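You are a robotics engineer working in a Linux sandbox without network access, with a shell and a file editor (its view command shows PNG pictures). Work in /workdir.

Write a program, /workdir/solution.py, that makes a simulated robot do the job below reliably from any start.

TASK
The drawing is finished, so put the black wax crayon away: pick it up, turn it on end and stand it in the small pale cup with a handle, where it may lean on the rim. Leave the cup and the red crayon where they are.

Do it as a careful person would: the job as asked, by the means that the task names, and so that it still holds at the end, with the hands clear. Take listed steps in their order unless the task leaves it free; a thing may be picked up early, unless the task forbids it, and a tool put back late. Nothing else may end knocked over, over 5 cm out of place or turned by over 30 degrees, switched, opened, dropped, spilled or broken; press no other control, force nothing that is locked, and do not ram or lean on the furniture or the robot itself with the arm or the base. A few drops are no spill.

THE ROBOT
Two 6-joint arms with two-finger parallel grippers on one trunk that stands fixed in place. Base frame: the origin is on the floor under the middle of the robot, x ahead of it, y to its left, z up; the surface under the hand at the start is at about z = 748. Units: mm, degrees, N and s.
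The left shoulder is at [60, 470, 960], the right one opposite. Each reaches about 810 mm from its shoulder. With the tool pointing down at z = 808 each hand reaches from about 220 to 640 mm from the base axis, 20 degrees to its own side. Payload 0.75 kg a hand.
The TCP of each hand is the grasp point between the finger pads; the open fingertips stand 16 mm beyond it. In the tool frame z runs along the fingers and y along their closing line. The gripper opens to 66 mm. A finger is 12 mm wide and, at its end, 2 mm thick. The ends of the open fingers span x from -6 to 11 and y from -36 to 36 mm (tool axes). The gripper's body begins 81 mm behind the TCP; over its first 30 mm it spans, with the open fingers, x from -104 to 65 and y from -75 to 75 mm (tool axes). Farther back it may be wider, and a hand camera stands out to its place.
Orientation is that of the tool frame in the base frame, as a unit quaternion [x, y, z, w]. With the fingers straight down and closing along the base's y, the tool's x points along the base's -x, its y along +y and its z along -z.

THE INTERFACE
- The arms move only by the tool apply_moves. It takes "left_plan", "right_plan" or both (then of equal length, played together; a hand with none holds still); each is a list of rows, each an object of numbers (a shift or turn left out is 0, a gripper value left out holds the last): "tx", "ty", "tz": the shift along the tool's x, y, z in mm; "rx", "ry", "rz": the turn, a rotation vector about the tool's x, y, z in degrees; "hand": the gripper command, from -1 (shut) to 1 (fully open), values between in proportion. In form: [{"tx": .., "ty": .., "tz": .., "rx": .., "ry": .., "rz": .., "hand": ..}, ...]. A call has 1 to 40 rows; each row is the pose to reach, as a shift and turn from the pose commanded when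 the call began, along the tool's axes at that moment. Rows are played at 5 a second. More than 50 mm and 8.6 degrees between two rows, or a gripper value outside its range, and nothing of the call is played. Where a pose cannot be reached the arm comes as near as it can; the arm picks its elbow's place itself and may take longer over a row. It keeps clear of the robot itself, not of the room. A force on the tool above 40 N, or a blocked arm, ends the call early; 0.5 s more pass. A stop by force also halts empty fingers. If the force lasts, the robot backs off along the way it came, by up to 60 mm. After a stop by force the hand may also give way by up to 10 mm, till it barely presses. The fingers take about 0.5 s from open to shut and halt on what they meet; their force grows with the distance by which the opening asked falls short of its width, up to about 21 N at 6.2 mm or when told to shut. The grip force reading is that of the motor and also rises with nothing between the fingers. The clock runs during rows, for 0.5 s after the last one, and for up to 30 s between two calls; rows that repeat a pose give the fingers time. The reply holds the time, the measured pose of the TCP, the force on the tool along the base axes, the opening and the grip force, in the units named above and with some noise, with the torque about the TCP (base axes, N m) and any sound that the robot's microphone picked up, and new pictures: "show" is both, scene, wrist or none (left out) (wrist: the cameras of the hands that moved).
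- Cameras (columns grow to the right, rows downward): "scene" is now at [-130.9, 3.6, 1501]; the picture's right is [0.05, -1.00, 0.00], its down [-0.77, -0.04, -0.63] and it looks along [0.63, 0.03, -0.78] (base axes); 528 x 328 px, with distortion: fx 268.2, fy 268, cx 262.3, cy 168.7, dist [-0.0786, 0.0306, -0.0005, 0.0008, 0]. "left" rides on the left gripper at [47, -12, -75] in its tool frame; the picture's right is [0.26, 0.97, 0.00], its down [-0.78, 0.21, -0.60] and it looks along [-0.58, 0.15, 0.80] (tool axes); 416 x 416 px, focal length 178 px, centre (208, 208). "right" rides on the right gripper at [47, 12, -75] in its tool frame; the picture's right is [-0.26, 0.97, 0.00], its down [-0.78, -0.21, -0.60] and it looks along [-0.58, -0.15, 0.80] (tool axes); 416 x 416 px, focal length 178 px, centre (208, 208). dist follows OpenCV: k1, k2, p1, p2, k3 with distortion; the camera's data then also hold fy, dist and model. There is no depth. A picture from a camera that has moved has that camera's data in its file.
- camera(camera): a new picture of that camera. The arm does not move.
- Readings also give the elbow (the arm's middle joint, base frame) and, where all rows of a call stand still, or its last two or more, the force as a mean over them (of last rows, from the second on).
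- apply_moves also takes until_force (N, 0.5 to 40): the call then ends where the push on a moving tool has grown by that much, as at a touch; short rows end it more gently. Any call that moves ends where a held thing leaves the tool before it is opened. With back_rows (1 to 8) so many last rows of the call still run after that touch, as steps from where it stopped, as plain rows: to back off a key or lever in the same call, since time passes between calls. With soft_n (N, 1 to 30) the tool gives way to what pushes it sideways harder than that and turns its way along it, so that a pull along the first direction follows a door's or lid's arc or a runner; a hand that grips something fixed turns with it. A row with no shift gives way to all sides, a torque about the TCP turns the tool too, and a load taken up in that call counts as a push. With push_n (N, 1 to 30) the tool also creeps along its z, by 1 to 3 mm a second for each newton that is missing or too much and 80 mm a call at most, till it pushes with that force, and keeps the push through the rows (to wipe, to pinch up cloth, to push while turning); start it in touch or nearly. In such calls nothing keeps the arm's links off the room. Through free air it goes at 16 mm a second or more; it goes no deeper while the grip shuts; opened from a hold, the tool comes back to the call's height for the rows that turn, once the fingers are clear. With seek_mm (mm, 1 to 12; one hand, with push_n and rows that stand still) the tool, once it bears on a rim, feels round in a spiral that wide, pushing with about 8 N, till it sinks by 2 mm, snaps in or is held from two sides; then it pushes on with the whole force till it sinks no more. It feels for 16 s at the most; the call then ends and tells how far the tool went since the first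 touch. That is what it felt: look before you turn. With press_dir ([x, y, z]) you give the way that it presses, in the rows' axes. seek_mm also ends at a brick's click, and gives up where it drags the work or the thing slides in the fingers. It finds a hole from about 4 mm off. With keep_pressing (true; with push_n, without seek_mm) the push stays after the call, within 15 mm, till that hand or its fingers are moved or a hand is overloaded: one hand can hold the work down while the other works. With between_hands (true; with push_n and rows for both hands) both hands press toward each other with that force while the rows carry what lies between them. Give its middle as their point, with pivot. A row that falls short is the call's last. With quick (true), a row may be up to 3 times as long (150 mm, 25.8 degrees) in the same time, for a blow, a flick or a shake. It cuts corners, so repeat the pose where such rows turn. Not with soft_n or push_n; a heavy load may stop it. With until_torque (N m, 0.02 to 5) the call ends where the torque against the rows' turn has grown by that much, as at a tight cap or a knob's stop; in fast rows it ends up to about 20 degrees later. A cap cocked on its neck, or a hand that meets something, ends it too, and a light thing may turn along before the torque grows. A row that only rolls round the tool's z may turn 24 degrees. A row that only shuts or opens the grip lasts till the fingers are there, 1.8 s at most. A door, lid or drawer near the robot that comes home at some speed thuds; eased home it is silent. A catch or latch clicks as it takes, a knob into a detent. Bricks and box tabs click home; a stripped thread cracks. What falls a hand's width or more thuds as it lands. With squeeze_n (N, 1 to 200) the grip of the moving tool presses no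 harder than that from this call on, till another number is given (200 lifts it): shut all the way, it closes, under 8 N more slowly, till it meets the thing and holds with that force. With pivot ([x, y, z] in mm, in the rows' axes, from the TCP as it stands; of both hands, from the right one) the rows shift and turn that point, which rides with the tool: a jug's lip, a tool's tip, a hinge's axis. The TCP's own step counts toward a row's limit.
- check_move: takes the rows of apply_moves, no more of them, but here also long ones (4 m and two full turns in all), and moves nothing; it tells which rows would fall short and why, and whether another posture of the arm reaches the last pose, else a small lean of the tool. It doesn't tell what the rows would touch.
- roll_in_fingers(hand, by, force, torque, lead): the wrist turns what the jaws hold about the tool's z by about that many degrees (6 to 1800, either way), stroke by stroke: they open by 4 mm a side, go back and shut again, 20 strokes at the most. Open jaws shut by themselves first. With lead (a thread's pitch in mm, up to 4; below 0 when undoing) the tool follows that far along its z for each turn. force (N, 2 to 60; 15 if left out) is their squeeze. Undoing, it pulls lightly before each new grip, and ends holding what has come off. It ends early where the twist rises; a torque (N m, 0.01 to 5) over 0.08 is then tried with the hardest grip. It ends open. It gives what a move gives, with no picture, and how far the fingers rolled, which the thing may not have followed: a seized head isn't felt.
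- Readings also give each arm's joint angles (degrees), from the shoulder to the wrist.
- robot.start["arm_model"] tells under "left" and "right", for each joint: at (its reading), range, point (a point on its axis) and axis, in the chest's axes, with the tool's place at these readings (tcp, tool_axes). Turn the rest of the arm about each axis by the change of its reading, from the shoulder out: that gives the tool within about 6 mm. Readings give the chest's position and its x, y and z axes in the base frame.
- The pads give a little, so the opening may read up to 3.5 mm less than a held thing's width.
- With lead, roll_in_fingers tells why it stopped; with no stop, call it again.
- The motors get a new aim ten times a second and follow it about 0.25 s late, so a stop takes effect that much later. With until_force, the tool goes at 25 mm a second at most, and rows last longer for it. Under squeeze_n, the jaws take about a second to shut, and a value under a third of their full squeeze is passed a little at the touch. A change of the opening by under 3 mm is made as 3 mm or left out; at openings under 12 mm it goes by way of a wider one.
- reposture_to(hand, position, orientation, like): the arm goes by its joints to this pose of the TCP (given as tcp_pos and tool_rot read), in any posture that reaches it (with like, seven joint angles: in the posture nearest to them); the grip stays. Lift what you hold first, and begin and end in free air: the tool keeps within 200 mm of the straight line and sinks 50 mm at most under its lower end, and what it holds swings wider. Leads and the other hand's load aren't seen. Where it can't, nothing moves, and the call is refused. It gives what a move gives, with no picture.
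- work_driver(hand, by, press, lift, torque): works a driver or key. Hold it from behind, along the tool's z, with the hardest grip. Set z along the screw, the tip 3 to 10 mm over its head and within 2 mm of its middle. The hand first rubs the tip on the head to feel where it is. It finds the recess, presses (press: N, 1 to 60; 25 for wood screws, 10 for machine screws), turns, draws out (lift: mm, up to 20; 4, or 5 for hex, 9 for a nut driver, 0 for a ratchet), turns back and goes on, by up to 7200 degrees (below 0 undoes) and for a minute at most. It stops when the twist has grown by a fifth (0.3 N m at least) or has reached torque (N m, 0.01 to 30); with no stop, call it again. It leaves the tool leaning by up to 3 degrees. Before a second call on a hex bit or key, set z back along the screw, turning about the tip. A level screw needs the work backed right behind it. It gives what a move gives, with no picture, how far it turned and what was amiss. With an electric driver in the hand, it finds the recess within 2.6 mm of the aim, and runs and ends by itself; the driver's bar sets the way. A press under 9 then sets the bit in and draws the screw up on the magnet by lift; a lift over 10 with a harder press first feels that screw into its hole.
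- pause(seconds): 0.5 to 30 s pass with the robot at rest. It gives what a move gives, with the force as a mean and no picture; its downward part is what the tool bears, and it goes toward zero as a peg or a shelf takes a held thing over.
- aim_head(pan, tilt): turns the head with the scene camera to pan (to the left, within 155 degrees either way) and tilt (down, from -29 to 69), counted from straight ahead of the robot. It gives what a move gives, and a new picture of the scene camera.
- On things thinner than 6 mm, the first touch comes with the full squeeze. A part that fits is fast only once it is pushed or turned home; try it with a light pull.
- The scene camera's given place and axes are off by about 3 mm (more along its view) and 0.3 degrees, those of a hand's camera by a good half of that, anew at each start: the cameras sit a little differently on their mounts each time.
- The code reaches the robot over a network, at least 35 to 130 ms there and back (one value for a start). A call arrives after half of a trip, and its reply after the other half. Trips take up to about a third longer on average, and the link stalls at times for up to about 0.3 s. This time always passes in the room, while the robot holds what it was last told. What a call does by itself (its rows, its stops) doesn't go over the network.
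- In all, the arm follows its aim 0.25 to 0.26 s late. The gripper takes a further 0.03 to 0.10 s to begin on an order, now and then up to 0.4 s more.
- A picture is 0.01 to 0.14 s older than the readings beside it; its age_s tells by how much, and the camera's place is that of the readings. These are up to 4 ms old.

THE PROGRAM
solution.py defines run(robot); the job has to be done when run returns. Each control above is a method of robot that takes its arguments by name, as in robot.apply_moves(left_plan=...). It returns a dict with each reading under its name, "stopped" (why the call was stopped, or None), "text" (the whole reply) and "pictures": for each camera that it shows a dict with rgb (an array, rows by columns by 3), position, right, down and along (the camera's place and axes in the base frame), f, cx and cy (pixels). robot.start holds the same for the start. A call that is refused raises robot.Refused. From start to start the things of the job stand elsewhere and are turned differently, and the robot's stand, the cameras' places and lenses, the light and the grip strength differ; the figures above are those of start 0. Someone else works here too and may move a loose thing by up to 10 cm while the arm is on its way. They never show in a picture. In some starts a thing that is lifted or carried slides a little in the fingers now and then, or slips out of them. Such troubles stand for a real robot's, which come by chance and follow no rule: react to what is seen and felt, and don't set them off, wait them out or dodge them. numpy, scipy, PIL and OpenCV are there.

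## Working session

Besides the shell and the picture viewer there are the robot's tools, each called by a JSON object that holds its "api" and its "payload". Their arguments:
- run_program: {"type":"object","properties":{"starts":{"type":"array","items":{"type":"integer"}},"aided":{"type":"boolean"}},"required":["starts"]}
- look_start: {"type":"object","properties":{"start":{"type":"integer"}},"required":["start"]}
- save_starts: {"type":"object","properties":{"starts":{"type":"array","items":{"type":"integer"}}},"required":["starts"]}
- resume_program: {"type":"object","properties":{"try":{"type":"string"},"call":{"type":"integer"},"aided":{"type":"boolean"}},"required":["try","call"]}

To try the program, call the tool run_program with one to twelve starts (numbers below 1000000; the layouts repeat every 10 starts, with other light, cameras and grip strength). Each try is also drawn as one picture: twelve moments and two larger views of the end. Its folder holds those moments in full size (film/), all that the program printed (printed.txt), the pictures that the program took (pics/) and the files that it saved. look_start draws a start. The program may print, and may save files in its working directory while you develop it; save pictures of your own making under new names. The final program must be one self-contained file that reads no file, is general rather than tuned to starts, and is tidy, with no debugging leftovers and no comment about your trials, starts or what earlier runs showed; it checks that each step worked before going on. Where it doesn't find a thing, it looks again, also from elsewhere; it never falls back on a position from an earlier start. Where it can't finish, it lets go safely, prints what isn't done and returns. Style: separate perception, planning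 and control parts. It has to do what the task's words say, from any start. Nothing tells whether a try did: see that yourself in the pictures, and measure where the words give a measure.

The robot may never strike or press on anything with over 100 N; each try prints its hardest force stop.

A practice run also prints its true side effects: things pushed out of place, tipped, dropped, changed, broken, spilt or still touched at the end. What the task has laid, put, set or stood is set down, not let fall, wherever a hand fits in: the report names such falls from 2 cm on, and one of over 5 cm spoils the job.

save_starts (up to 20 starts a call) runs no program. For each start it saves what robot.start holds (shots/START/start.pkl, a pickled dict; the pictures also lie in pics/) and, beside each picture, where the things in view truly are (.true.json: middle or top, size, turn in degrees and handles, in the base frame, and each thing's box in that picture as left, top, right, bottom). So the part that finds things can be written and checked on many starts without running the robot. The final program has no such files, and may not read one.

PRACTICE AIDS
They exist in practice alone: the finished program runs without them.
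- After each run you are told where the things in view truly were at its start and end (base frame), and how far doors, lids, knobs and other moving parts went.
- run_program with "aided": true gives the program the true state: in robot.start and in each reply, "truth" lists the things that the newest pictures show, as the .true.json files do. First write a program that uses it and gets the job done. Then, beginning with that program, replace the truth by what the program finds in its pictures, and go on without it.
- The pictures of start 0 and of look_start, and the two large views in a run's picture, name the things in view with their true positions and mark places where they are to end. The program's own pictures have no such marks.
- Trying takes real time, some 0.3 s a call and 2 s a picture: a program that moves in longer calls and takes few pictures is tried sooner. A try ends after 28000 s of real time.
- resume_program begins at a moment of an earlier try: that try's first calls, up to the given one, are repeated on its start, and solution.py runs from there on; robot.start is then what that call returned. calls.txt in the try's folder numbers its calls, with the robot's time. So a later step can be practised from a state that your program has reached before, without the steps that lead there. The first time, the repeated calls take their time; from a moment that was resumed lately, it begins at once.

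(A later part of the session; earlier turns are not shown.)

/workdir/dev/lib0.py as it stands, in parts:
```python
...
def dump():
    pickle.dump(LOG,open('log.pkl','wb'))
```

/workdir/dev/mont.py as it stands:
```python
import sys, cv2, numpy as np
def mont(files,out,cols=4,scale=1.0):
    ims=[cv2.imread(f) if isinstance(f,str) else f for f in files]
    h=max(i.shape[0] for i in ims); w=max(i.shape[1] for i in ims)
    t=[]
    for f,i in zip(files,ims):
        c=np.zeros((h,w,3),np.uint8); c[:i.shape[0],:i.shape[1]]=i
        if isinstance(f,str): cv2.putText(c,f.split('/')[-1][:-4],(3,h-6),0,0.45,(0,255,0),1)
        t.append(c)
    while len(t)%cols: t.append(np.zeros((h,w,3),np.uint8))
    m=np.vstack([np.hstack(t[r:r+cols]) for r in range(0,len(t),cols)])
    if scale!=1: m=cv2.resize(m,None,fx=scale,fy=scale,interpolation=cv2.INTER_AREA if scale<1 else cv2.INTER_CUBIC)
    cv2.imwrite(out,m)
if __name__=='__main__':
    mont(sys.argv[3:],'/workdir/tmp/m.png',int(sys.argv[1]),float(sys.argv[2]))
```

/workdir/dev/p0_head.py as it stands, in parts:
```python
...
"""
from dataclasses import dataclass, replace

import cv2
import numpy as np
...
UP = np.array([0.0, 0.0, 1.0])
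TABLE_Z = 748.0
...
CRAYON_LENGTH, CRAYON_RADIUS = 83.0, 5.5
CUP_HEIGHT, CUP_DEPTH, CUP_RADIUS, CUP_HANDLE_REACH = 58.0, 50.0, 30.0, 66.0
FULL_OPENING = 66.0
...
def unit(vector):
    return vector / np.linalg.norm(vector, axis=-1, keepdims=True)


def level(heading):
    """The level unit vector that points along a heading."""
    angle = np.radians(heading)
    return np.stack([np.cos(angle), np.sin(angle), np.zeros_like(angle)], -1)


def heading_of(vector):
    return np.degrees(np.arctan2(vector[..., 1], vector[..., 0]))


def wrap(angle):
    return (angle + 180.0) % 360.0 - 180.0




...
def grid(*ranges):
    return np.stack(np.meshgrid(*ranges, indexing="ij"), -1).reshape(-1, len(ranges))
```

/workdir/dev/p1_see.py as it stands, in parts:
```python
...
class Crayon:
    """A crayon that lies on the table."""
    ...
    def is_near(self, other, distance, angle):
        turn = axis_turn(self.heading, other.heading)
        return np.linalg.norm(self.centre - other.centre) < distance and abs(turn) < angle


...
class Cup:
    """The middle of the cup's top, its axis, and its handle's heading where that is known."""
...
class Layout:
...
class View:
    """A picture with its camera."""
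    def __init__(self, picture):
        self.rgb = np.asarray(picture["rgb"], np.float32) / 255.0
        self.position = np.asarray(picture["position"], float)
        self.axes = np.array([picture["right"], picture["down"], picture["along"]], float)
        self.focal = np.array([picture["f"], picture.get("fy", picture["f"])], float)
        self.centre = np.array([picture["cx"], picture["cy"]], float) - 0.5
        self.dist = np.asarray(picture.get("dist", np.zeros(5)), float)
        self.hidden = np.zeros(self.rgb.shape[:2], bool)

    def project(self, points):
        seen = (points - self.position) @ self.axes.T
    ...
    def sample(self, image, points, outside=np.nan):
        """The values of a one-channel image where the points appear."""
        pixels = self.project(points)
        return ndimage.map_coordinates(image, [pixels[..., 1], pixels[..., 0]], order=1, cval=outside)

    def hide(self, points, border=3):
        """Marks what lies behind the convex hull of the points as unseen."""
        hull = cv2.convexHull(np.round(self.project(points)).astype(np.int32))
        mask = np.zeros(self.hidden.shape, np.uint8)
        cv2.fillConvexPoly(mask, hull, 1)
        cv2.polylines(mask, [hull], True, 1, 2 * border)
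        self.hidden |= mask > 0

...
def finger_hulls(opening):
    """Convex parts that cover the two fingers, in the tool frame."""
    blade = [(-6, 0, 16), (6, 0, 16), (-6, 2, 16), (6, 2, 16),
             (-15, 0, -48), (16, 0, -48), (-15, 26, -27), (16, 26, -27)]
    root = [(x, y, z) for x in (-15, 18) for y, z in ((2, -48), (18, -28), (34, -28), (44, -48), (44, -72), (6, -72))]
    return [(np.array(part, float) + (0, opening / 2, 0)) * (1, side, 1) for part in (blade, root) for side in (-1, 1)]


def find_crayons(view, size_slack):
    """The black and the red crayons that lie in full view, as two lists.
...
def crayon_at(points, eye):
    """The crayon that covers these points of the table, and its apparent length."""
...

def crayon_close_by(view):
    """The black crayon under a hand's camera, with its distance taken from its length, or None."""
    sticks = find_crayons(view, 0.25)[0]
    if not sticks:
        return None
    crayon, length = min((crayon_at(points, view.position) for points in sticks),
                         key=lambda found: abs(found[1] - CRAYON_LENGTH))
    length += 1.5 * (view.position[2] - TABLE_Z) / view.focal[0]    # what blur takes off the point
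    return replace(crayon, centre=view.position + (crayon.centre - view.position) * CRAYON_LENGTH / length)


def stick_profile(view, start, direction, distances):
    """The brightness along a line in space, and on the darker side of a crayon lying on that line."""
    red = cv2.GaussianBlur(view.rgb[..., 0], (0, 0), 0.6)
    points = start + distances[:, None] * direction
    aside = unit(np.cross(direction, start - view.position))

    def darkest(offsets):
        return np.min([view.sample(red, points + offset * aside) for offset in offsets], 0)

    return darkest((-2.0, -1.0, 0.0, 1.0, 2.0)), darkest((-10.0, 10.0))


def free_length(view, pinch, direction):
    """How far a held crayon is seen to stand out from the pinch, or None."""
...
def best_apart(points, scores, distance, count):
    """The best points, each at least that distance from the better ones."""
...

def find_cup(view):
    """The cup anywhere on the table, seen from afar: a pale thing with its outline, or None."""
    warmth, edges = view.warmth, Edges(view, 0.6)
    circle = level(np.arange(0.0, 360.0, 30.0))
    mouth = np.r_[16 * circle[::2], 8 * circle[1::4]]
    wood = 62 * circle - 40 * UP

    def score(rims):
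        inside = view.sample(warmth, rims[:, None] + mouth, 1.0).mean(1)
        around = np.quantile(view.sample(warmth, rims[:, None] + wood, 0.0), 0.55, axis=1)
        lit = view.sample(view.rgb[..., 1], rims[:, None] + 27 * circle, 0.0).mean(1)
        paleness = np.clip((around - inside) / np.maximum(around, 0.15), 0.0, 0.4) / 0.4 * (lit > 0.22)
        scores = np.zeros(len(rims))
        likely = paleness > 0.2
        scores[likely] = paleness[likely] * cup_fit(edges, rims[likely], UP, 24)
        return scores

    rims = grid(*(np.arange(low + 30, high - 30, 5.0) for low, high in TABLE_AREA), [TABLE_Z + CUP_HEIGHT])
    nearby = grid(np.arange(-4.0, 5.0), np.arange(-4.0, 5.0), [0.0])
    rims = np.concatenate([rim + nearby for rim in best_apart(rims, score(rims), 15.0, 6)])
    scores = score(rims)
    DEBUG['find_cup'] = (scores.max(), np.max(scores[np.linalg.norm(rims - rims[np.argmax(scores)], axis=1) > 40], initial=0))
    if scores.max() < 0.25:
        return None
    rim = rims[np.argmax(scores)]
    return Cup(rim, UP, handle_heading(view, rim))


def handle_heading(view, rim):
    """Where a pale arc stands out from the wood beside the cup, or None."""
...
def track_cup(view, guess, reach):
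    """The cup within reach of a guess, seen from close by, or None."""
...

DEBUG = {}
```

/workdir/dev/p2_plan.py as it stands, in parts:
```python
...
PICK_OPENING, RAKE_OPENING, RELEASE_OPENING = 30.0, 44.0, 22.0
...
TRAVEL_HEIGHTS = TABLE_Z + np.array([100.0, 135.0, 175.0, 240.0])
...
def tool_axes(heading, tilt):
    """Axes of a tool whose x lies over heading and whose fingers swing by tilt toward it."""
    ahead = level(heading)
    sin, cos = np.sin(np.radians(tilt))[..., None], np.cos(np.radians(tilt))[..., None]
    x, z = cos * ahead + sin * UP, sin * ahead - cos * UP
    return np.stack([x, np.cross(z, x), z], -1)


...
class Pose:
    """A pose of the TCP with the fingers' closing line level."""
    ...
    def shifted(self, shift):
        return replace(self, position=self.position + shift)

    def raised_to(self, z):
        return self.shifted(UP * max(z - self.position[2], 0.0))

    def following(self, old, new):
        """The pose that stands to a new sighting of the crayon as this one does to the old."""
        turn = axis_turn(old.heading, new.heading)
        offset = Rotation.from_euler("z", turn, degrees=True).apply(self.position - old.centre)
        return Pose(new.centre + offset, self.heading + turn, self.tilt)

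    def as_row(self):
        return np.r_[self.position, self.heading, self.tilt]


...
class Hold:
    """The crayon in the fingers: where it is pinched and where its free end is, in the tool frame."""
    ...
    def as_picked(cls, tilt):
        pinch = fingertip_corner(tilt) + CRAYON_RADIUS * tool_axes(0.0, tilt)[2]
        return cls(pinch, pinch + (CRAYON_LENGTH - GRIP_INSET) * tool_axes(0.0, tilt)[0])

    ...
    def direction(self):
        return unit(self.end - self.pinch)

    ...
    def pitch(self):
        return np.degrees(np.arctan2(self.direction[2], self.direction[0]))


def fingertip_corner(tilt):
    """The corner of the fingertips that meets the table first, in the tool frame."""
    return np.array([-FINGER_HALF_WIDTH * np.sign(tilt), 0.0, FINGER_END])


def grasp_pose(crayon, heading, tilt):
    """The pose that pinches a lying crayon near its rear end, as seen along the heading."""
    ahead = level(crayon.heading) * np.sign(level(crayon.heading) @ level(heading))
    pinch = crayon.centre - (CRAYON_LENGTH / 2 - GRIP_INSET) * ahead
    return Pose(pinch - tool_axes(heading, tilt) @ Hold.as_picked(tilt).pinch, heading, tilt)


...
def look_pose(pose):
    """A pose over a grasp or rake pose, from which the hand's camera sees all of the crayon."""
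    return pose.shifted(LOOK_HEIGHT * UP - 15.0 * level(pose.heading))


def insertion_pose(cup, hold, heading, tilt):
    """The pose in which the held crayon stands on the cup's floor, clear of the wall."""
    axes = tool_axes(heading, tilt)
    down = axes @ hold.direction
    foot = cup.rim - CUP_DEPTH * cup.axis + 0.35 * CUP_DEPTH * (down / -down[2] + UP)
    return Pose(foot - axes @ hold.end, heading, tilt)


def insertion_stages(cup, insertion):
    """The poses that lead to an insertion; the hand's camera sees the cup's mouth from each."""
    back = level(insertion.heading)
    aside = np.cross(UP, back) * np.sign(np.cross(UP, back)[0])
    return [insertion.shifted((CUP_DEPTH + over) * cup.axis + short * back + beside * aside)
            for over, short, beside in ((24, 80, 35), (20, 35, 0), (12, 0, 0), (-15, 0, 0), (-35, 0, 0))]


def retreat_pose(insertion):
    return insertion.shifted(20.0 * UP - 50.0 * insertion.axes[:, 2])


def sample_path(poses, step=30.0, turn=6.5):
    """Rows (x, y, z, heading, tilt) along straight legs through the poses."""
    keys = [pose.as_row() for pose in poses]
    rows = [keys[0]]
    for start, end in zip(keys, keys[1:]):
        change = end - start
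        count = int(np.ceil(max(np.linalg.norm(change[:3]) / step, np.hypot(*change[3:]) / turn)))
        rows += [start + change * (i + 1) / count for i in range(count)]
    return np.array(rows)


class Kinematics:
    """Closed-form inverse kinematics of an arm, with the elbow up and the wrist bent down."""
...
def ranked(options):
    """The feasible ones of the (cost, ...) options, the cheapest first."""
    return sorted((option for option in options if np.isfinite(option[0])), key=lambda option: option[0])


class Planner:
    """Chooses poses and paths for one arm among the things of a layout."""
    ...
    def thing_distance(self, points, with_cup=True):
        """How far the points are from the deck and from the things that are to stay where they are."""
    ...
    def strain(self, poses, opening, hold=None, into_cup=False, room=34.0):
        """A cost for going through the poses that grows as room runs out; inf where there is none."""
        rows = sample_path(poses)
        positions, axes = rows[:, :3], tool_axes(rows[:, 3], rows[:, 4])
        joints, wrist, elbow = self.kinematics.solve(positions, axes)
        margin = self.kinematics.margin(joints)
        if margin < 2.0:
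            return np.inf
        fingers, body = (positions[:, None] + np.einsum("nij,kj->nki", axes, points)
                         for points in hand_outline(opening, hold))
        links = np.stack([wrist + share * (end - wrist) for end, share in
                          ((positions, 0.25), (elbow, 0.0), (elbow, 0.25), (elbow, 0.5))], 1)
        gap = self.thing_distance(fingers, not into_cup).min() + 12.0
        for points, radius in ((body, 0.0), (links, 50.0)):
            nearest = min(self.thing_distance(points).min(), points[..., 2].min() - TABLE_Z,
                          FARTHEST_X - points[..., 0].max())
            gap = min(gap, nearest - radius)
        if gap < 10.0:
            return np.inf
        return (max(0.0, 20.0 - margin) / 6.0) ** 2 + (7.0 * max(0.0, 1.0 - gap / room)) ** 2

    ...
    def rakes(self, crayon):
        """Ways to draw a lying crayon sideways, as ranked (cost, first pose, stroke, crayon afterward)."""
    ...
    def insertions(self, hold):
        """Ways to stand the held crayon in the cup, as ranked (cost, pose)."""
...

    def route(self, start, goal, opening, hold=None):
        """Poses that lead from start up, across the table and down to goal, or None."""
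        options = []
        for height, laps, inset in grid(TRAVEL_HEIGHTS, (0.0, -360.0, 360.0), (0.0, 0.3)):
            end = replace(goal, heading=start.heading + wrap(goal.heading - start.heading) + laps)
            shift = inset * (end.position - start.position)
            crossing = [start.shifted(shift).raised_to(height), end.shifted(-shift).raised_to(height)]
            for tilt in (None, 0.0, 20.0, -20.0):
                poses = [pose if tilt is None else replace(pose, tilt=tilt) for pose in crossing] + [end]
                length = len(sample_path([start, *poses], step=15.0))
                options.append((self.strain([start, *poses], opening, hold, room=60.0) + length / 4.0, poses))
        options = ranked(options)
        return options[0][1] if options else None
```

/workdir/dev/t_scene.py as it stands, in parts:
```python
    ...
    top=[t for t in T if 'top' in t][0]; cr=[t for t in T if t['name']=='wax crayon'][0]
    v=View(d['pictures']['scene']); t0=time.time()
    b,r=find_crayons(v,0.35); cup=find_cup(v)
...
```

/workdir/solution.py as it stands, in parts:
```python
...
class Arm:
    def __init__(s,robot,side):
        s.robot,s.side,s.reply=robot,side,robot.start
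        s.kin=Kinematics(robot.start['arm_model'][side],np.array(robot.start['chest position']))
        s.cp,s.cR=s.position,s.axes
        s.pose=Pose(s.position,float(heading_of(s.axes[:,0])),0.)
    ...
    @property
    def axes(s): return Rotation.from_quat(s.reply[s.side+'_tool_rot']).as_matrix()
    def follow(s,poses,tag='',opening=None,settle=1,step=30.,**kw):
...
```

```bash
cd /workdir; python3 - <<'EOF'
s=open('dev/p2_plan.py').read()
s=s.replace("for tilt in (None, 0.0, 20.0, -20.0):","for tilt in (None, 0.0, start.tilt, goal.tilt):")
s=s.replace('''        gap = self.thing_distance(fingers, not into_cup).min() + 12.0
''','''        gap = self.thing_distance(fingers, not into_cup).min() + 12.0
        if hold is not None:
            gap = min(gap, fingers[..., 2].min() - TABLE_Z)
''')
s=s.replace("def sample_path(poses, step=30.0, turn=6.5):","def sample_path(poses, step=30.0, turn=6.0):")
s=s.replace('''        return np.degrees(np.arctan2(self.direction[2], self.direction[0]))
''','''        return np.degrees(np.arctan2(self.direction[2], self.direction[0]))

    def as_seen(self, length):
        """The hold whose free end is seen where a length puts it; sliding and turning share the change."""
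        across = np.cross(self.direction, (0.0, 1.0, 0.0))
        return replace(self, end=self.end + (length - self.length) * (0.5 * self.direction - 0.78 * across))

    def outline(self):
        return np.concatenate([end + 7.5 * np.r_[np.eye(3), -np.eye(3)] for end in (self.pinch, self.end)])
''')
s=s.replace('''def sample_path(''','''def park_pose(shoulder):
    """A pose that leaves the table open to the head's camera and to the other arm."""
    return Pose(np.array([320.0, 0.92 * shoulder[1], 1000.0]), 180.0, 0.0)


def scouting_poses(shoulder):
    """Poses from which the hand's camera sees the arm's half of the table, also under the deck."""
    side = np.sign(shoulder[1])
    return [Pose(np.array([x, side * y, 930.0]), heading, tilt)
            for x, y, heading, tilt in ((300, 300, 180, 50), (300, 80, 180, 50), (400, 100, 180, 15), (400, 300, 180, 15))]


def sample_path(''',1)
s=s.replace('''    def route(''','''    def layings(self, hold):
        """Ways to lay the held crayon down in the open, within reach of both arms, as ranked (cost, pose)."""
        options = []
        for x, y, heading in grid((310.0, 360.0, 410.0), np.arange(-150.0, 151.0, 50.0), np.arange(90.0, 271.0, 45.0)):
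            crayon = Crayon(np.array([x, y, TABLE_Z + CRAYON_RADIUS]), heading)
            pose = grasp_pose(crayon, heading, np.clip(hold.pitch, 8.0, 28.0))
            if self.thing_distance(np.linspace(*crayon.ends, 5)).min() > 35.0:
                cost = self.strain([look_pose(pose), pose], PICK_OPENING)
                options.append((cost + np.hypot(x - 340.0, y) / 30.0, pose))
        return ranked(options)

    def route(''')
s+='''

def ways_to_fetch(planners, crayon):
    """Ranked (cost, side, pose, stroke): grasps, whose stroke is 0, and rakes that make room for one."""
    @cache
    def insertion_cost(side, tilt):
        return min([cost for cost, _ in planners[side].insertions(Hold.as_picked(tilt))], default=30.0)

    def grasps(lying):
        return ranked((cost + insertion_cost(side, pose.tilt), side, pose, 0.0)
                      for side, planner in planners.items() for cost, pose in planner.grasps(lying))

    def least(options):
        return options[0][0] if options else 60.0

    options = grasps(crayon)
    if least(options) > 15.0:
        options += [(12.0 + cost + least(grasps(after)), side, pose, stroke)
                    for side, planner in planners.items() for cost, pose, stroke, after in planner.rakes(crayon)[:12]]
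    return ranked(options)
'''
open('dev/p2_plan.py','w').write(s)

s=open('dev/p0_head.py').read()
s=s.replace("from dataclasses import dataclass, replace\n","from dataclasses import dataclass, replace\nfrom functools import cache\n")
open('dev/p0_head.py','w').write(s)

s=open('dev/p1_see.py').read()
s=s.replace('''def find_cup(view):
    """The cup anywhere on the table, seen from afar: a pale thing with its outline, or None."""''','''def find_cups(view):
    """What may be the cup, seen from afar: pale things on the table with its outline, the likeliest first."""''')
s=s.replace('''    if scores.max() < 0.25:
        return None
    rim = rims[np.argmax(scores)]
    return Cup(rim, UP, handle_heading(view, rim))
''','''    scores[scores < 0.25] = -np.inf
    return [Cup(rim, UP, handle_heading(view, rim)) for rim in best_apart(rims, scores, 40.0, 3)]
''')
s=s.replace('''DEBUG = {}''','''def stands_in_cup(view, cup):
    """Whether a black stick is seen to rise out of the cup's mouth."""
    floor, mouth = cup.rim - CUP_DEPTH * cup.axis, np.array([0.0, 9.0, 18.0])[:, None, None]
    best = 0.0
    for foot in floor + np.r_[np.zeros((1, 3)), 19.0 * level(np.arange(0.0, 360.0, 30.0))]:
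        for passage in cup.rim + (mouth * level(np.arange(0.0, 360.0, 15.0))).reshape(-1, 3):
            distances = np.arange(-8.0, 10.0, 1.5)
            on, beside = stick_profile(view, passage, unit(passage - foot), distances)
            best = max(best, np.mean(on < 0.45 * beside - 0.02))
    DEBUG['in_cup'] = best
    return best > 0.7


DEBUG = {}''')
s=s.replace('''    red = cv2.GaussianBlur(view.rgb[..., 0], (0, 0), 0.6)
    points = start''','''    points = start''').replace("view.sample(red, points + offset * aside)","view.sample(view.brightness, points + offset * aside)")
s=s.replace('''        self.hidden = np.zeros(self.rgb.shape[:2], bool)
''','''        self.hidden = np.zeros(self.rgb.shape[:2], bool)
        self.brightness = cv2.GaussianBlur(self.rgb[..., 0], (0, 0), 0.6)
''')
s=s.replace('''def crayon_close_by(view):''','''def crayons_from_afar(view):
    """The black crayons (the one of the truest length first) and the red ones on the table."""
    black, red = ([crayon_at(points, view.position) for points in sticks] for sticks in find_crayons(view, 0.35))
    black.sort(key=lambda found: abs(found[1] - CRAYON_LENGTH))
    return [crayon for crayon, _ in black], [crayon for crayon, _ in red]


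def crayon_close_by(view):''')
open('dev/p1_see.py','w').write(s)
EOF
cat > dev/p3_act.py <<'EOF'


# ------------------------------------------------------------------- control

ROUNDS = 12                 # of looking at the table and acting on what is seen
ROWS_PER_CALL = 24


class Setback(Exception):
    """A step didn't work; the job goes on with a new look at the table."""


class Arm:
    """Moves one arm, and knows what it was last told and what it holds."""

    def __init__(self, robot, side):
        self.robot, self.side, self.readings = robot, side, robot.start
        self.kinematics = Kinematics(robot.start["arm_model"][side], np.array(robot.start["chest position"]))
        self.hold = None
        self.aim_where_it_is()

    def read(self, name):
        return self.readings[f"{self.side}_{name}"]

    @property
    def position(self):
        return np.array(self.read("tcp_pos"))

    @property
    def axes(self):
        return Rotation.from_quat(self.read("tool_rot")).as_matrix()

    @property
    def has_crayon_between_fingers(self):
        return 5.0 < self.read("opening") < 14.0

    def aim_where_it_is(self):
        self.aim_axes = self.axes
        heading, fingers = heading_of(self.aim_axes[:, 1]) + 90.0, self.aim_axes[:, 2]
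        self.aim = Pose(self.position, heading, np.degrees(np.arctan2(fingers @ level(heading), -fingers[2])))

    def plan_for(self, rows, opening=None):
        shifts = (rows[:, :3] - self.aim.position) @ self.aim_axes
        turns = Rotation.from_matrix(self.aim_axes.T @ tool_axes(rows[:, 3], rows[:, 4])).as_rotvec(degrees=True)
        hand = {} if opening is None else {"hand": 2.0 * opening / FULL_OPENING - 1.0}
        return {f"{self.side}_plan": [dict(zip(("tx", "ty", "tz", "rx", "ry", "rz"), row), **hand)
                                      for row in np.c_[shifts, turns].tolist()]}

    def can_follow(self, poses):
        """Whether the robot, too, finds the poses in reach and clear of its body."""
        rows = sample_path([self.aim, *poses], step=80.0, turn=25.0)[1:]
        return "fall short" not in self.robot.check_move(**self.plan_for(rows[:40]))["text"]

    def follow(self, poses, opening=None, still_rows=1):
        """Goes through the poses; a stop or the loss of the crayon is a setback."""
        path = sample_path([self.aim, *poses])
        path = np.r_[path[1:], path[-1:].repeat(still_rows, 0)]
        for rows in np.array_split(path, np.ceil(len(path) / ROWS_PER_CALL)):
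            self.readings = self.robot.apply_moves(**self.plan_for(rows, opening))
            self.aim = Pose(rows[-1, :3], *rows[-1, 3:])
            self.aim_axes = self.aim.axes
            trouble = self.readings["stopped"]
            if "out of reach" in self.readings["text"]:
                trouble = "a pose was out of reach"
            if trouble:
                self.aim_where_it_is()
            if self.hold is not None and not self.has_crayon_between_fingers:
                self.hold, trouble = None, "the crayon has left the fingers"
            if trouble:
                raise Setback(trouble)

    def reach(self, pose, tolerance=2.0):
        """Brings the measured TCP to a pose near by, making up for the soft joints."""
        for _ in range(5):
            heading = self.aim.heading + wrap(pose.heading - self.aim.heading)
            self.follow([Pose(self.aim.position + pose.position - self.position, heading, pose.tilt)])
            if np.linalg.norm(pose.position - self.position) < tolerance:
                break

    def touch_down(self, lowest):
        """Sinks in short steps until the hand bears on something, and eases off again."""
        free_forces = []
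        while self.position[2] > lowest:
            height = self.position[2]
            self.follow([self.aim.shifted(-2.5 * UP)], still_rows=2)
            force = self.read("mean force")[2]
            if force > np.median(free_forces or [14.0]) + 4.0:
                self.follow([self.aim.shifted(2.5 * UP)])
                return
            if height - self.position[2] > 1.8:
                free_forces.append(force)
        raise Setback("the table wasn't felt")

    def shut(self):
        self.follow([], 0.0, still_rows=4)

    def let_go(self, opening):
        self.hold = None
        self.follow([], opening, still_rows=5)
        if self.read("opening") < opening - 5.0:
            raise Setback("the fingers didn't open")

    def look(self):
        """A view from the hand's camera, with the fingers marked as hiding what lies behind them."""
        view = View(self.robot.camera(camera=self.side)["pictures"][self.side])
        for hull in finger_hulls(self.read("opening")):
            view.hide(self.in_base(hull))
        return view

    def in_base(self, points):
        return self.position + points @ self.axes.T


class Job:
    """Looks at the table and acts on what it sees, until the crayon stands in the cup."""

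    def __init__(self, robot):
        self.robot = robot
        self.arms = {side: Arm(robot, side) for side in ("left", "right")}
        self.layout = Layout(None, None, [])
        self.not_found_at = []
        self.picked_as = None
        self.crayon_seen_in_cup = False

    @property
    def holder(self):
        return next((arm for arm in self.arms.values() if arm.hold is not None), None)

    def planner(self, arm):
        return Planner(arm.kinematics, self.layout)

    def run(self):
        for _ in range(ROUNDS):
            try:
                if self.look_and_act():
                    print("The black crayon stands in the cup.")
                    return
            except (Setback, self.robot.Refused) as setback:
                print(f"Looking again: {setback}.")
        self.give_up()

    def look_and_act(self):
        """One round; True where it finds the job done."""
        self.park_arms()
        self.survey()
        if self.holder is None and self.layout.crayon is None:
            if self.crayon_seen_in_cup:
                return True
            return self.search_for_crayon()
        if self.holder is None:
            self.fetch()
        if self.holder is not None:
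            self.deliver(self.holder)
        return False

    def give_up(self):
        for step in (lambda: self.holder and self.lay_down(self.holder), self.park_arms):
            try:
                step()
            except (Setback, self.robot.Refused) as setback:
                print(f"While stopping: {setback}.")
        print("The black crayon stands in the cup." if self.crayon_seen_in_cup else
              "Not done: the black crayon doesn't stand in the cup.")

    # Travelling

    def travel(self, arm, goal, opening=None, onward=()):
        """Takes the arm to the goal, if there is a way there and on through the onward poses."""
        route = self.planner(arm).route(arm.aim, goal, opening or arm.read("opening"), arm.hold)
        if route is None or not arm.can_follow(route + [replace(pose, heading=route[-1].heading) for pose in onward]):
            return False
        arm.follow(route, opening)
        return True

    def park(self, arm):
        goal = park_pose(arm.kinematics.shoulder)
        if np.linalg.norm(arm.aim.position - goal.position) < 1.0:
            return
        clear = TRAVEL_HEIGHTS[0] + (0.0 if arm.hold is None else 55.0 * (arm.aim.tilt < 0.0))
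        if arm.position[2] < clear - 15.0:
            arm.follow([arm.aim.raised_to(clear + 10.0)])
        if not self.travel(arm, goal):
            high = arm.aim.raised_to(TRAVEL_HEIGHTS[-1])
            arm.follow([high, replace(goal, heading=high.heading + wrap(goal.heading - high.heading))])

    def park_arms(self):
        for arm in self.arms.values():
            self.park(arm)

    # Finding the things

    def is_trusted(self, place):
        """False where a hand's camera has twice failed to confirm what was seen from afar."""
        return sum(np.linalg.norm(place - other) < 20.0 for other in self.not_found_at) < 2

    def take_in(self, view):
        """Fills the gaps in the layout from a view of the table."""
        black, red = crayons_from_afar(view)
        self.layout.others = self.layout.others or red
        self.layout.crayon = self.layout.crayon or next((one for one in black if self.is_trusted(one.centre)), None)
        self.layout.cup = self.layout.cup or next((one for one in find_cups(view) if self.is_trusted(one.rim)), None)

    def survey(self):
        """Finds the things anew with the head's camera; the hands look for a cup that it doesn't show."""
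        earlier, self.layout = self.layout, Layout(None, None, [])
        self.take_in(View(self.robot.aim_head(pan=0.0, tilt=55.0)["pictures"]["scene"]))
        self.layout.others = self.layout.others or earlier.others
        if self.layout.cup is None and not self.crayon_seen_in_cup:
            self.scout("cup")

    def scout(self, missing):
        """Looks over the table with the free hands until the missing thing is found."""
        for arm in self.arms.values():
            for pose in scouting_poses(arm.kinematics.shoulder) if arm.hold is None else ():
                if getattr(self.layout, missing) is None and self.travel(arm, pose, FULL_OPENING):
                    self.take_in(arm.look())
            self.park(arm)
        if getattr(self.layout, missing) is None:
            self.not_found_at.clear()
            raise Setback(f"the {missing} wasn't found")

    def search_for_crayon(self):
        """Seeks a crayon that the head doesn't see, first in the cup; fetches it where it lies elsewhere."""
        options = ranked((cost, arm, pose) for arm in self.arms.values()
                         for cost, pose in self.planner(arm).insertions(Hold.as_picked(28.0)))
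        for _, arm, pose in options:
            if self.travel(arm, insertion_stages(self.layout.cup, pose)[0], FULL_OPENING):
                view = arm.look()
                self.crayon_seen_in_cup = stands_in_cup(view, self.confirm_cup(view))
                self.park(arm)
                break
        if not self.crayon_seen_in_cup:
            self.scout("crayon")
            self.fetch()
        return self.crayon_seen_in_cup

    def confirm_cup(self, view):
        """The cup as a hand's camera sees it near where the layout has it."""
        cup = track_cup(view, self.layout.cup, 45.0)
        if cup is None:
            self.not_found_at.append(self.layout.cup.rim)
            raise Setback("the cup isn't where it was seen")
        return cup

    # Picking up

    def fetch(self):
        """Picks the crayon up, or, where the hand has no room for that, rakes it into the open."""
        planners = {side: self.planner(arm) for side, arm in self.arms.items()}
        for _, side, pose, stroke in ways_to_fetch(planners, self.layout.crayon):
            arm = self.arms[side]
            if self.travel(arm, look_pose(pose), RAKE_OPENING if stroke else PICK_OPENING, [pose]):
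                self.come_down(arm, pose)
                return self.rake(arm, stroke) if stroke else self.pick_up(arm)
        raise Setback("no hand can get at the crayon")

    def come_down(self, arm, pose):
        """Sets the fingertips on the table at the pose, steering by the crayon as the hand sees it."""
        crayon = self.layout.crayon
        for height, distance, angle in ((38.0, 45.0, 15.0), (15.0, 20.0, 6.0), (11.0, 7.0, 5.0)):
            seen = crayon_close_by(arm.look())
            if seen is None or not seen.is_near(crayon, distance, angle):
                self.not_found_at.append(self.layout.crayon.centre)
                raise Setback("the crayon isn't where it was seen")
            pose, crayon = pose.following(crayon, seen), seen
            arm.reach(pose.shifted(height * UP), height / 6.0)
        self.crayon_seen_in_cup = False
        arm.touch_down(pose.position[2] - 12.0)
        if arm.position[2] > pose.position[2] + 7.0:
            raise Setback("the fingers came down on something")

    def rake(self, arm, stroke):
        start = replace(arm.aim, position=arm.position + 1.5 * UP)
        for drawn in np.linspace(0.0, stroke, int(stroke / 8.0) + 1)[1:]:
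            arm.reach(start.shifted(drawn * level(start.heading)), 3.0)
        arm.follow([arm.aim.shifted(30.0 * UP - 5.0 * level(start.heading))])

    def pick_up(self, arm):
        arm.shut()
        if not arm.has_crayon_between_fingers:
            arm.let_go(PICK_OPENING)
            raise Setback("the fingers didn't close on the crayon")
        arm.hold = self.picked_as = Hold.as_picked(arm.aim.tilt)
        arm.reach(look_pose(replace(arm.aim, position=arm.position)), 25.0)
        self.look_while_holding(arm)

    def look_while_holding(self, arm):
        """A view with the crayon marked as hiding what lies behind it; brings the hold up to date."""
        view = arm.look()
        length = free_length(view, arm.in_base(self.picked_as.pinch), arm.axes @ self.picked_as.direction)
        DEBUG['length'] = length
        if length is not None:
            arm.hold = self.picked_as.as_seen(length)
        view.hide(arm.in_base(arm.hold.outline()), 2)
        return view

    # Setting down

    def deliver(self, arm):
        """Stands the held crayon in the cup, or lays it down where this arm can't do that."""
        for _, pose in self.planner(arm).insertions(arm.hold):
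            first, *onward = insertion_stages(self.layout.cup, pose)
            if self.travel(arm, first, onward=[*onward, pose]):
                return self.stand_in_cup(arm, pose.heading, pose.tilt)
        self.lay_down(arm)

    def stand_in_cup(self, arm, heading, tilt):
        """Lowers the crayon stage by stage, steering by the cup's rim as the hand sees it, and lets go."""
        def followed(view, reach):
            seen = track_cup(view, cup, reach)
            if seen is None:
                raise Setback("the cup was lost from sight")
            return seen

        cup = self.confirm_cup(self.look_while_holding(arm))
        for stage, (reach, holding_in_sight) in enumerate(((25.0, True), (15.0, False), (12.0, False), (12.0, False)), 1):
            for _ in range(3):
                arm.reach(insertion_stages(cup, insertion_pose(cup, arm.hold, heading, tilt))[stage], 3.0)
                view = self.look_while_holding(arm) if holding_in_sight else arm.look()
                if not holding_in_sight:
                    view.hide(arm.in_base(arm.hold.outline()), 2)
                earlier, cup = cup, followed(view, reach)
                if np.linalg.norm(cup.rim - earlier.rim) < 0.4 * reach:
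                    break
            else:
                raise Setback("the cup doesn't stand still")
        arm.reach(insertion_pose(cup, arm.hold, heading, tilt))
        arm.let_go(RELEASE_OPENING)
        arm.reach(retreat_pose(replace(arm.aim, position=arm.position)), 8.0)
        view = arm.look()
        self.crayon_seen_in_cup = stands_in_cup(view, followed(view, 20.0))

    def lay_down(self, arm):
        for _, pose in self.planner(arm).layings(arm.hold):
            if self.travel(arm, look_pose(pose), onward=[pose]):
                arm.reach(pose.shifted(35.0 * UP), 10.0)
                arm.touch_down(pose.position[2] - 35.0)
                return arm.let_go(PICK_OPENING)
        raise Setback("there is no room to lay the crayon down")


def run(robot):
    Job(robot).run()
EOF
cat > dev/p9_dev.py <<'EOF'


import pickle, inspect
np.set_printoptions(precision=1, suppress=True, linewidth=220)
_run = run
class Spy:
    def __init__(s, robot):
        s.robot, s.start, s.Refused = robot, robot.start, robot.Refused
        s.log = [dict(call='start', tag='start', rep=dict(robot.start))]
        s.txt = open('trace.txt', 'w')
    def note(s, *a): print(*a, file=s.txt, flush=True)
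    def flush(s):
        if DEBUG: s.note('    dbg', {k: (np.round(np.array(v[:3], float) * 100) if isinstance(v, tuple) else v) for k, v in DEBUG.items()}); DEBUG.clear()
    def __getattr__(s, name):
        def call(**kw):
            s.flush()
            fr = inspect.currentframe().f_back; names = []; loc = {}
            while fr is not None and fr.f_code.co_name != 'run':
                names.append(fr.f_code.co_name)
                for k, v in fr.f_locals.items():
                    if k in ('stage', 'height', 'cup', 'crayon') and fr.f_code.co_name in ('stand_in_cup', 'come_down'): loc.setdefault(k, v)
                    if isinstance(v, Arm): loc.setdefault('arm', v)
                fr = fr.f_back
            tag = '<'.join(n for n in names if n not in ('follow', 'look_and_act', 'park_arms', '<genexpr>'))
            rep = getattr(s.robot, name)(**kw)
            arm = loc.get('arm'); side = arm and arm.side
            e = dict(call=name, tag=tag, side=side, rep=dict(rep), stage=loc.get('stage'), height=loc.get('height'))
            if arm: e.update(aim=arm.aim.as_row(), hold=arm.hold and (arm.hold.pinch, arm.hold.end), arm_readings={k: v for k, v in arm.readings.items() if k != 'pictures'})
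            if loc.get('cup') is not None: e['cup'] = (loc['cup'].rim, loc['cup'].axis)
            s.log.append(e)
            line = [len(s.log) - 1, name, tag, side, rep.get('time_s')]
            if name == 'apply_moves':
                line += [len(kw[side + '_plan']), np.array(rep[side + '_tcp_pos']), 'F', np.array(rep[side + '_wrist_force']), 'o', rep[side + '_opening']]
                line += [l for l in rep['text'].split('\n') if not l.startswith(('time_s', 'left', 'right', 'chest', 'head')) or 'reach' in l]
            if name == 'check_move': line.append(rep['text'][:200])
            if name in ('camera', 'aim_head'):
                if loc.get('cup') is not None: line += ['cup', loc['cup'].rim]
                if loc.get('crayon') is not None: line += ['cr', loc['crayon'].centre, round(loc['crayon'].heading)]
                line += [(t.get('centre', t.get('top')), t['yaw'], t.get('tilt')) for t in rep.get('truth') or [] if t['name'] == 'wax crayon' and t['yaw'] != -170 or 'top' in t]
            s.note(*line)
            return rep
        return call
def run(robot):
    spy = Spy(robot)
    try: _run(spy)
    finally:
        spy.flush(); pickle.dump(spy.log, open('log.pkl', 'wb'))
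EOF
cat > dev/build.sh <<'EOF'
cd /workdir; cat dev/p0_head.py dev/p1_see.py dev/p2_plan.py dev/p3_act.py dev/p9_dev.py > solution.py; python3 -c "import solution"
EOF
sh dev/build.sh; python3 --version
```

```text
Python 3.13.15
```

{"api": "run_program", "payload": {"starts": [3], "aided": true}}

```text
start 3: the program ran to its end; ended at 77 s after 57 calls; force stops 0; side effects: none; picture: runs/009_start3/film.png
truly, at the start (base frame, mm): wax crayon middle [307.0, -81.0, 753.0], turned -111.0 degrees; espresso cup top [458.0, -12.0, 755.0], turned -63.0 degrees; espresso cup middle [466.0, -27.0, 777.0], turned -63.0 degrees; wax crayon middle [471.0, -251.0, 753.0], turned -170.0 degrees; cut glass vase middle [770.0, -55.0, 866.0], turned 90.0 degrees
truly, at the end (base frame, mm): wax crayon middle [470.0, -19.0, 794.0], turned 151.0 degrees; espresso cup top [457.0, -13.0, 755.0], turned -65.0 degrees; wax crayon middle [471.0, -251.0, 753.0], turned -170.0 degrees
Looking again: the crayon isn't where it was seen.
The black crayon stands in the cup.
```

```bash
cd /workdir; cut -c1-250 runs/009_start3/trace.txt
```

```text
1 check_move can_follow<travel<park left None every row is in reach
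2 apply_moves travel<park left 3.0 11 [322.1 430.2 998. ] F [14.2 -4.2  2.8] o 66.0
3 check_move can_follow<travel<park right None every row is in reach
4 apply_moves travel<park right 6.0 11 [ 320.9 -430.3  995.6] F [13.   3.   3.2] o 66.0
5 aim_head survey None 7.2 ([307.0, -81.0, 753.0], -111.0, 0) ([458.0, -12.0, 755.0], -63.0, None)
    dbg {'find_cup': array([56., 29.]), 'handle': array([9., 7.])}
6 check_move can_follow<travel<fetch right None every row is in reach
7 apply_moves travel<fetch right 11.8 14 [341.7 -94.6 852.6] F [-13.5 -14.2   1. ] o 30.0
8 camera look<come_down<fetch right None cr [301.1 -78.1 753.5] 159 ([307.0, -81.0, 753.0], -111.0, 0) ([458.0, -12.0, 755.0], -63.0, None)
9 apply_moves reach<come_down<fetch right 13.2 3 [326.6 -82.8 822. ] F [2.5 2.8 6.1] o 30.0
10 apply_moves reach<come_down<fetch right 14.2 2 [324.8 -85.1 816.3] F [2.4 2.6 6.9] o 30.0
11 camera look<come_down<fetch right None cr [298.9 -77.4 767.2] -18 ([364.0, -67.0, 754.0], -107.0, 43) ([458.0, -12.0, 755.0], -63.0, None)
12 apply_moves park right 15.6 3 [318.4 -91.9 840.8] F [ 0.  -0.7 -9.7] o 30.0
13 check_move can_follow<travel<park right None every row is in reach
14 apply_moves travel<park right 19.2 14 [ 320.8 -429.1  995.3] F [13.5  3.7  1.9] o 30.0
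15 aim_head survey None 20.3 ([364.0, -67.0, 754.0], -107.0, 43) ([458.0, -12.0, 755.0], -63.0, None)
    dbg {'find_cup': array([56., 28.]), 'handle': array([10.,  7.])}
16 check_move can_follow<travel<fetch right None every row is in reach
17 apply_moves travel<fetch right 25.1 15 [ 318.6 -231.7  922.6] F [ -9.5 -10.   -1.4] o 30.0
18 apply_moves travel<fetch right 28.5 14 [319.8 -55.  853.9] F [-4.2 -9.3  2.8] o 30.0
19 camera look<come_down<fetch right None cr [357.2 -64.9 753.5] 162 ([364.0, -67.0, 754.0], -107.0, 43) ([458.0, -12.0, 755.0], -63.0, None)
20 apply_moves reach<come_down<fetch right 30.1 4 [338.  -71.6 797.9] F [0.8 4.4 6.4] o 30.0
21 apply_moves reach<come_down<fetch right 31.1 2 [336.4 -77.9 790.8] F [3.2 5.5 4.1] o 30.0
22 camera look<come_down<fetch right None cr [360.1 -84.5 744.4] 164 ([364.0, -67.0, 754.0], -107.0, 43) ([458.0, -12.0, 755.0], -63.0, None)
23 apply_moves reach<come_down<fetch right 32.2 2 [341.3 -81.1 778.4] F [ -8.5 -13.3   5.2] o 30.0
24 apply_moves reach<come_down<fetch right 33.2 2 [344.7 -75.4 778.5] F [ -8.5 -14.8   2.2] o 30.0
25 camera look<come_down<fetch right None cr [367.3 -83.9 752.3] 163 ([364.0, -67.0, 754.0], -107.0, 43) ([458.0, -12.0, 755.0], -63.0, None)
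26 apply_moves reach<come_down<fetch right 34.4 2 [344.9 -75.7 777.3] F [-4.7 -6.3  5.5] o 30.0
27 apply_moves reach<come_down<fetch right 35.4 2 [345.  -75.2 775.7] F [-2.2 -2.8  4.6] o 30.0
28 apply_moves touch_down<come_down<fetch right 36.5 3 [344.9 -75.4 773.2] F [-2.  -3.9  6.2] o 30.0
29 apply_moves touch_down<come_down<fetch right 37.7 3 [345.1 -75.1 771.1] F [-0.6 -2.6  5.7] o 30.0
30 apply_moves touch_down<come_down<fetch right 38.9 3 [345.  -75.3 768. ] F [-1.8 -3.8  5.9] o 30.0
31 apply_moves touch_down<come_down<fetch right 40.1 3 [344.8 -75.5 765.3] F [-4.4 -6.2  6.2] o 30.0
32 apply_moves touch_down<come_down<fetch right 41.3 3 [344.9 -75.3 765.2] F [-4.8 -5.4 12. ] o 30.4
33 apply_moves touch_down<come_down<fetch right 42.3 2 [345.  -75.3 765.2] F [-4.3 -7.1  8.9] o 30.6
34 apply_moves shut<pick_up<fetch right 43.9 4 [345.2 -75.7 764.8] F [-2.5 -3.8  6.1] o 9.4
35 apply_moves reach<pick_up<fetch right 45.3 4 [327.6 -78.3 829.5] F [-0.3 -2.3 -9.6] o 9.2
36 camera look<look_while_holding<pick_up<fetch right None ([348.0, -72.0, 818.0], -109.0, 50) ([458.0, -12.0, 755.0], -63.0, None)
    dbg {'length': np.float64(69.0)}
37 check_move can_follow<travel<deliver right None every row is in reach
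38 apply_moves travel<deliver right 50.5 21 [368.5 -61.8 885.5] F [-13.1 -17.4  -1.5] o 9.6
39 apply_moves travel<deliver right 55.1 20 [389.2 -55.9 904.7] F [2.6 2.4 5.6] o 9.6
40 camera look<look_while_holding<stand_in_cup<deliver right None ([377.0, -27.0, 880.0], 153.0, 88) ([458.0, -12.0, 755.0], -63.0, None)
    dbg {'length': np.float64(68.0), 'track': array([57., 50., 40.])}
41 apply_moves reach<stand_in_cup<deliver right 58.3 3 [437.6 -55.2 885.3] F [ -8.1 -11.8   5.2] o 9.6
42 apply_moves reach<stand_in_cup<deliver right 59.3 2 [441.3 -53.9 888.2] F [ -8.6 -12.5   3.5] o 9.6
43 camera look<look_while_holding<stand_in_cup<deliver right None cup [473.4 -49.4 801.4] ([429.0, -25.0, 863.0], 153.0, 87) ([458.0, -12.0, 755.0], -63.0, None)
    dbg {'length': np.float64(68.0), 'track': array([75., 57., 45.])}
44 apply_moves reach<stand_in_cup<deliver right 61.4 3 [475.  -44.4 882.1] F [ -9.3 -12.9   4.5] o 9.6
45 camera look<stand_in_cup<deliver right None cup [474.1 -45.  802.1] ([463.0, -15.0, 857.0], 152.0, 87) ([458.0, -12.0, 755.0], -63.0, None)
    dbg {'track': array([50., 56., 45.])}
46 apply_moves reach<stand_in_cup<deliver right 63.1 2 [475.1 -43.7 856.6] F [ -7.8 -10.1   5.5] o 9.6
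47 camera look<stand_in_cup<deliver right None cup [475.5 -43.7 804. ] ([462.0, -15.0, 831.0], 152.0, 87) ([458.0, -12.0, 755.0], -63.0, None)
    dbg {'track': array([80., 62., 55.])}
48 apply_moves reach<stand_in_cup<deliver right 64.8 2 [475.1 -43.2 835.3] F [ -8.3 -13.7   7.2] o 9.6
49 camera look<stand_in_cup<deliver right None cup [474.9 -41.  804. ] ([462.0, -14.0, 809.0], 152.0, 86) ([458.0, -12.0, 755.0], -63.0, None)
    dbg {'track': array([79., 58., 46.])}
50 apply_moves reach<stand_in_cup<deliver right 66.5 2 [475.8 -41.4 822.8] F [ -7.7 -13.3   8.6] o 9.6
51 apply_moves let_go<stand_in_cup<deliver right 68.3 5 [476.2 -40.1 823.1] F [-4.8 -8.9  6.2] o 22.4
52 apply_moves reach<stand_in_cup<deliver right 69.7 4 [433.5 -50.5 848.1] F [ 8.7 13.5 -9.9] o 22.4
53 apply_moves reach<stand_in_cup<deliver right 70.7 2 [432.3 -49.9 863.2] F [ 0.4 -2.3 -8.8] o 22.4
54 camera look<stand_in_cup<deliver right None cup [475.9 -39.9 805. ] ([470.0, -19.0, 794.0], 151.0, 87) ([457.0, -13.0, 755.0], -65.0, None)
    dbg {'track': array([100.,  57.,  42.]), 'in_cup': np.float64(1.0)}
55 check_move can_follow<travel<park right None every row is in reach
56 apply_moves travel<park right 75.7 15 [ 318.3 -431.8  992.2] F [ 0.6  1.3 -9.6] o 22.4
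57 aim_head survey None 76.8 ([470.0, -19.0, 794.0], 151.0, 87) ([457.0, -13.0, 755.0], -65.0, None)
    dbg {'find_cup': array([57., 31.]), 'handle': array([10.,  8.])}
```

View /workdir/runs/009_start3/film.png

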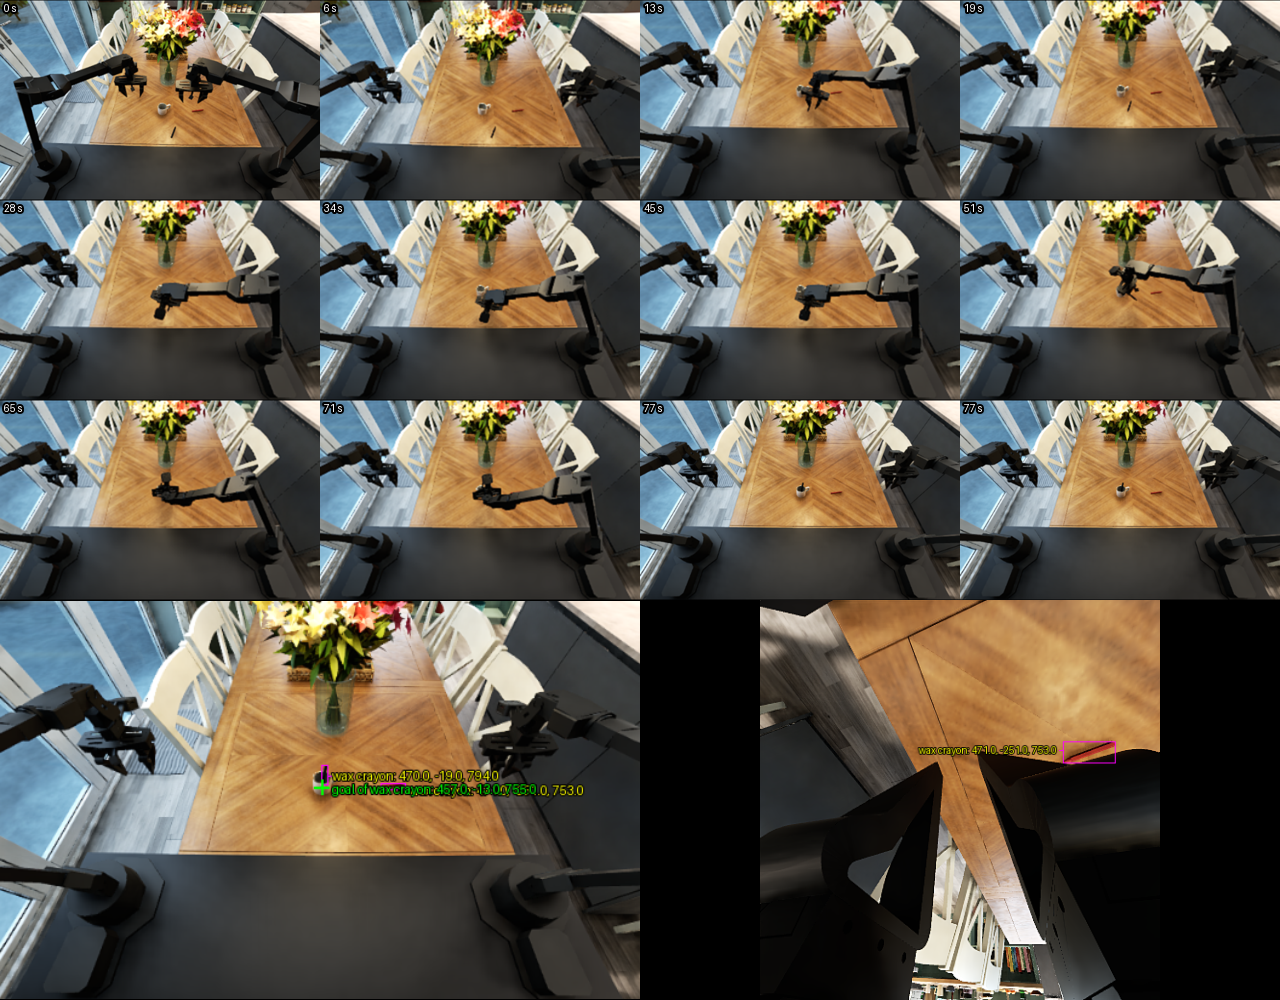

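```bash
cd /workdir; ls runs/009_start3/pics | grep png | tr '\n' ' '; python3 dev/mont.py 4 1.0 runs/009_start3/pics/0{22,25,36,40,43,47,49,54}_right.png
```

```text
000_left.png 000_right.png 000_scene.png 006_scene.png 009_right.png 013_right.png 018_scene.png 023_right.png 026_right.png 029_right.png 043_right.png 048_right.png 052_right.png 054_right.png 056_right.png 059_right.png 065_right.png 069_scene.png [ WARN:0@0.010] global loadsave.cpp:275 findDecoder imread_('runs/009_start3/pics/022_right.png'): can't open/read file: check file path/integrity
[ WARN:0@0.011] global loadsave.cpp:275 findDecoder imread_('runs/009_start3/pics/025_right.png'): can't open/read file: check file path/integrity
[ WARN:0@0.011] global loadsave.cpp:275 findDecoder imread_('runs/009_start3/pics/036_right.png'): can't open/read file: check file path/integrity
[ WARN:0@0.011] global loadsave.cpp:275 findDecoder imread_('runs/009_start3/pics/040_right.png'): can't open/read file: check file path/integrity
[ WARN:0@0.018] global loadsave.cpp:275 findDecoder imread_('runs/009_start3/pics/047_right.png'): can't open/read file: check file path/integrity
[ WARN:0@0.019] global loadsave.cpp:275 findDecoder imread_('runs/009_start3/pics/049_right.png'): can't open/read file: check file path/integrity
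Traceback (most recent call last):
  File "/workdir/dev/mont.py", line 15, in <module>
    mont(sys.argv[3:],'/workdir/tmp/m.png',int(sys.argv[1]),float(sys.argv[2]))
    ~~~~^^^^^^^^^^^^^^^^^^^^^^^^^^^^^^^^^^^^^^^^^^^^^^^^^^^^^^^^^^^^^^^^^^^^^^^
  File "/workdir/dev/mont.py", line 4, in mont
    h=max(i.shape[0] for i in ims); w=max(i.shape[1] for i in ims)
  File "/workdir/dev/mont.py", line 4, in <genexpr>
    h=max(i.shape[0] for i in ims); w=max(i.shape[1] for i in ims)
          ^^^^^^^
AttributeError: 'NoneType' object has no attribute 'shape'
```

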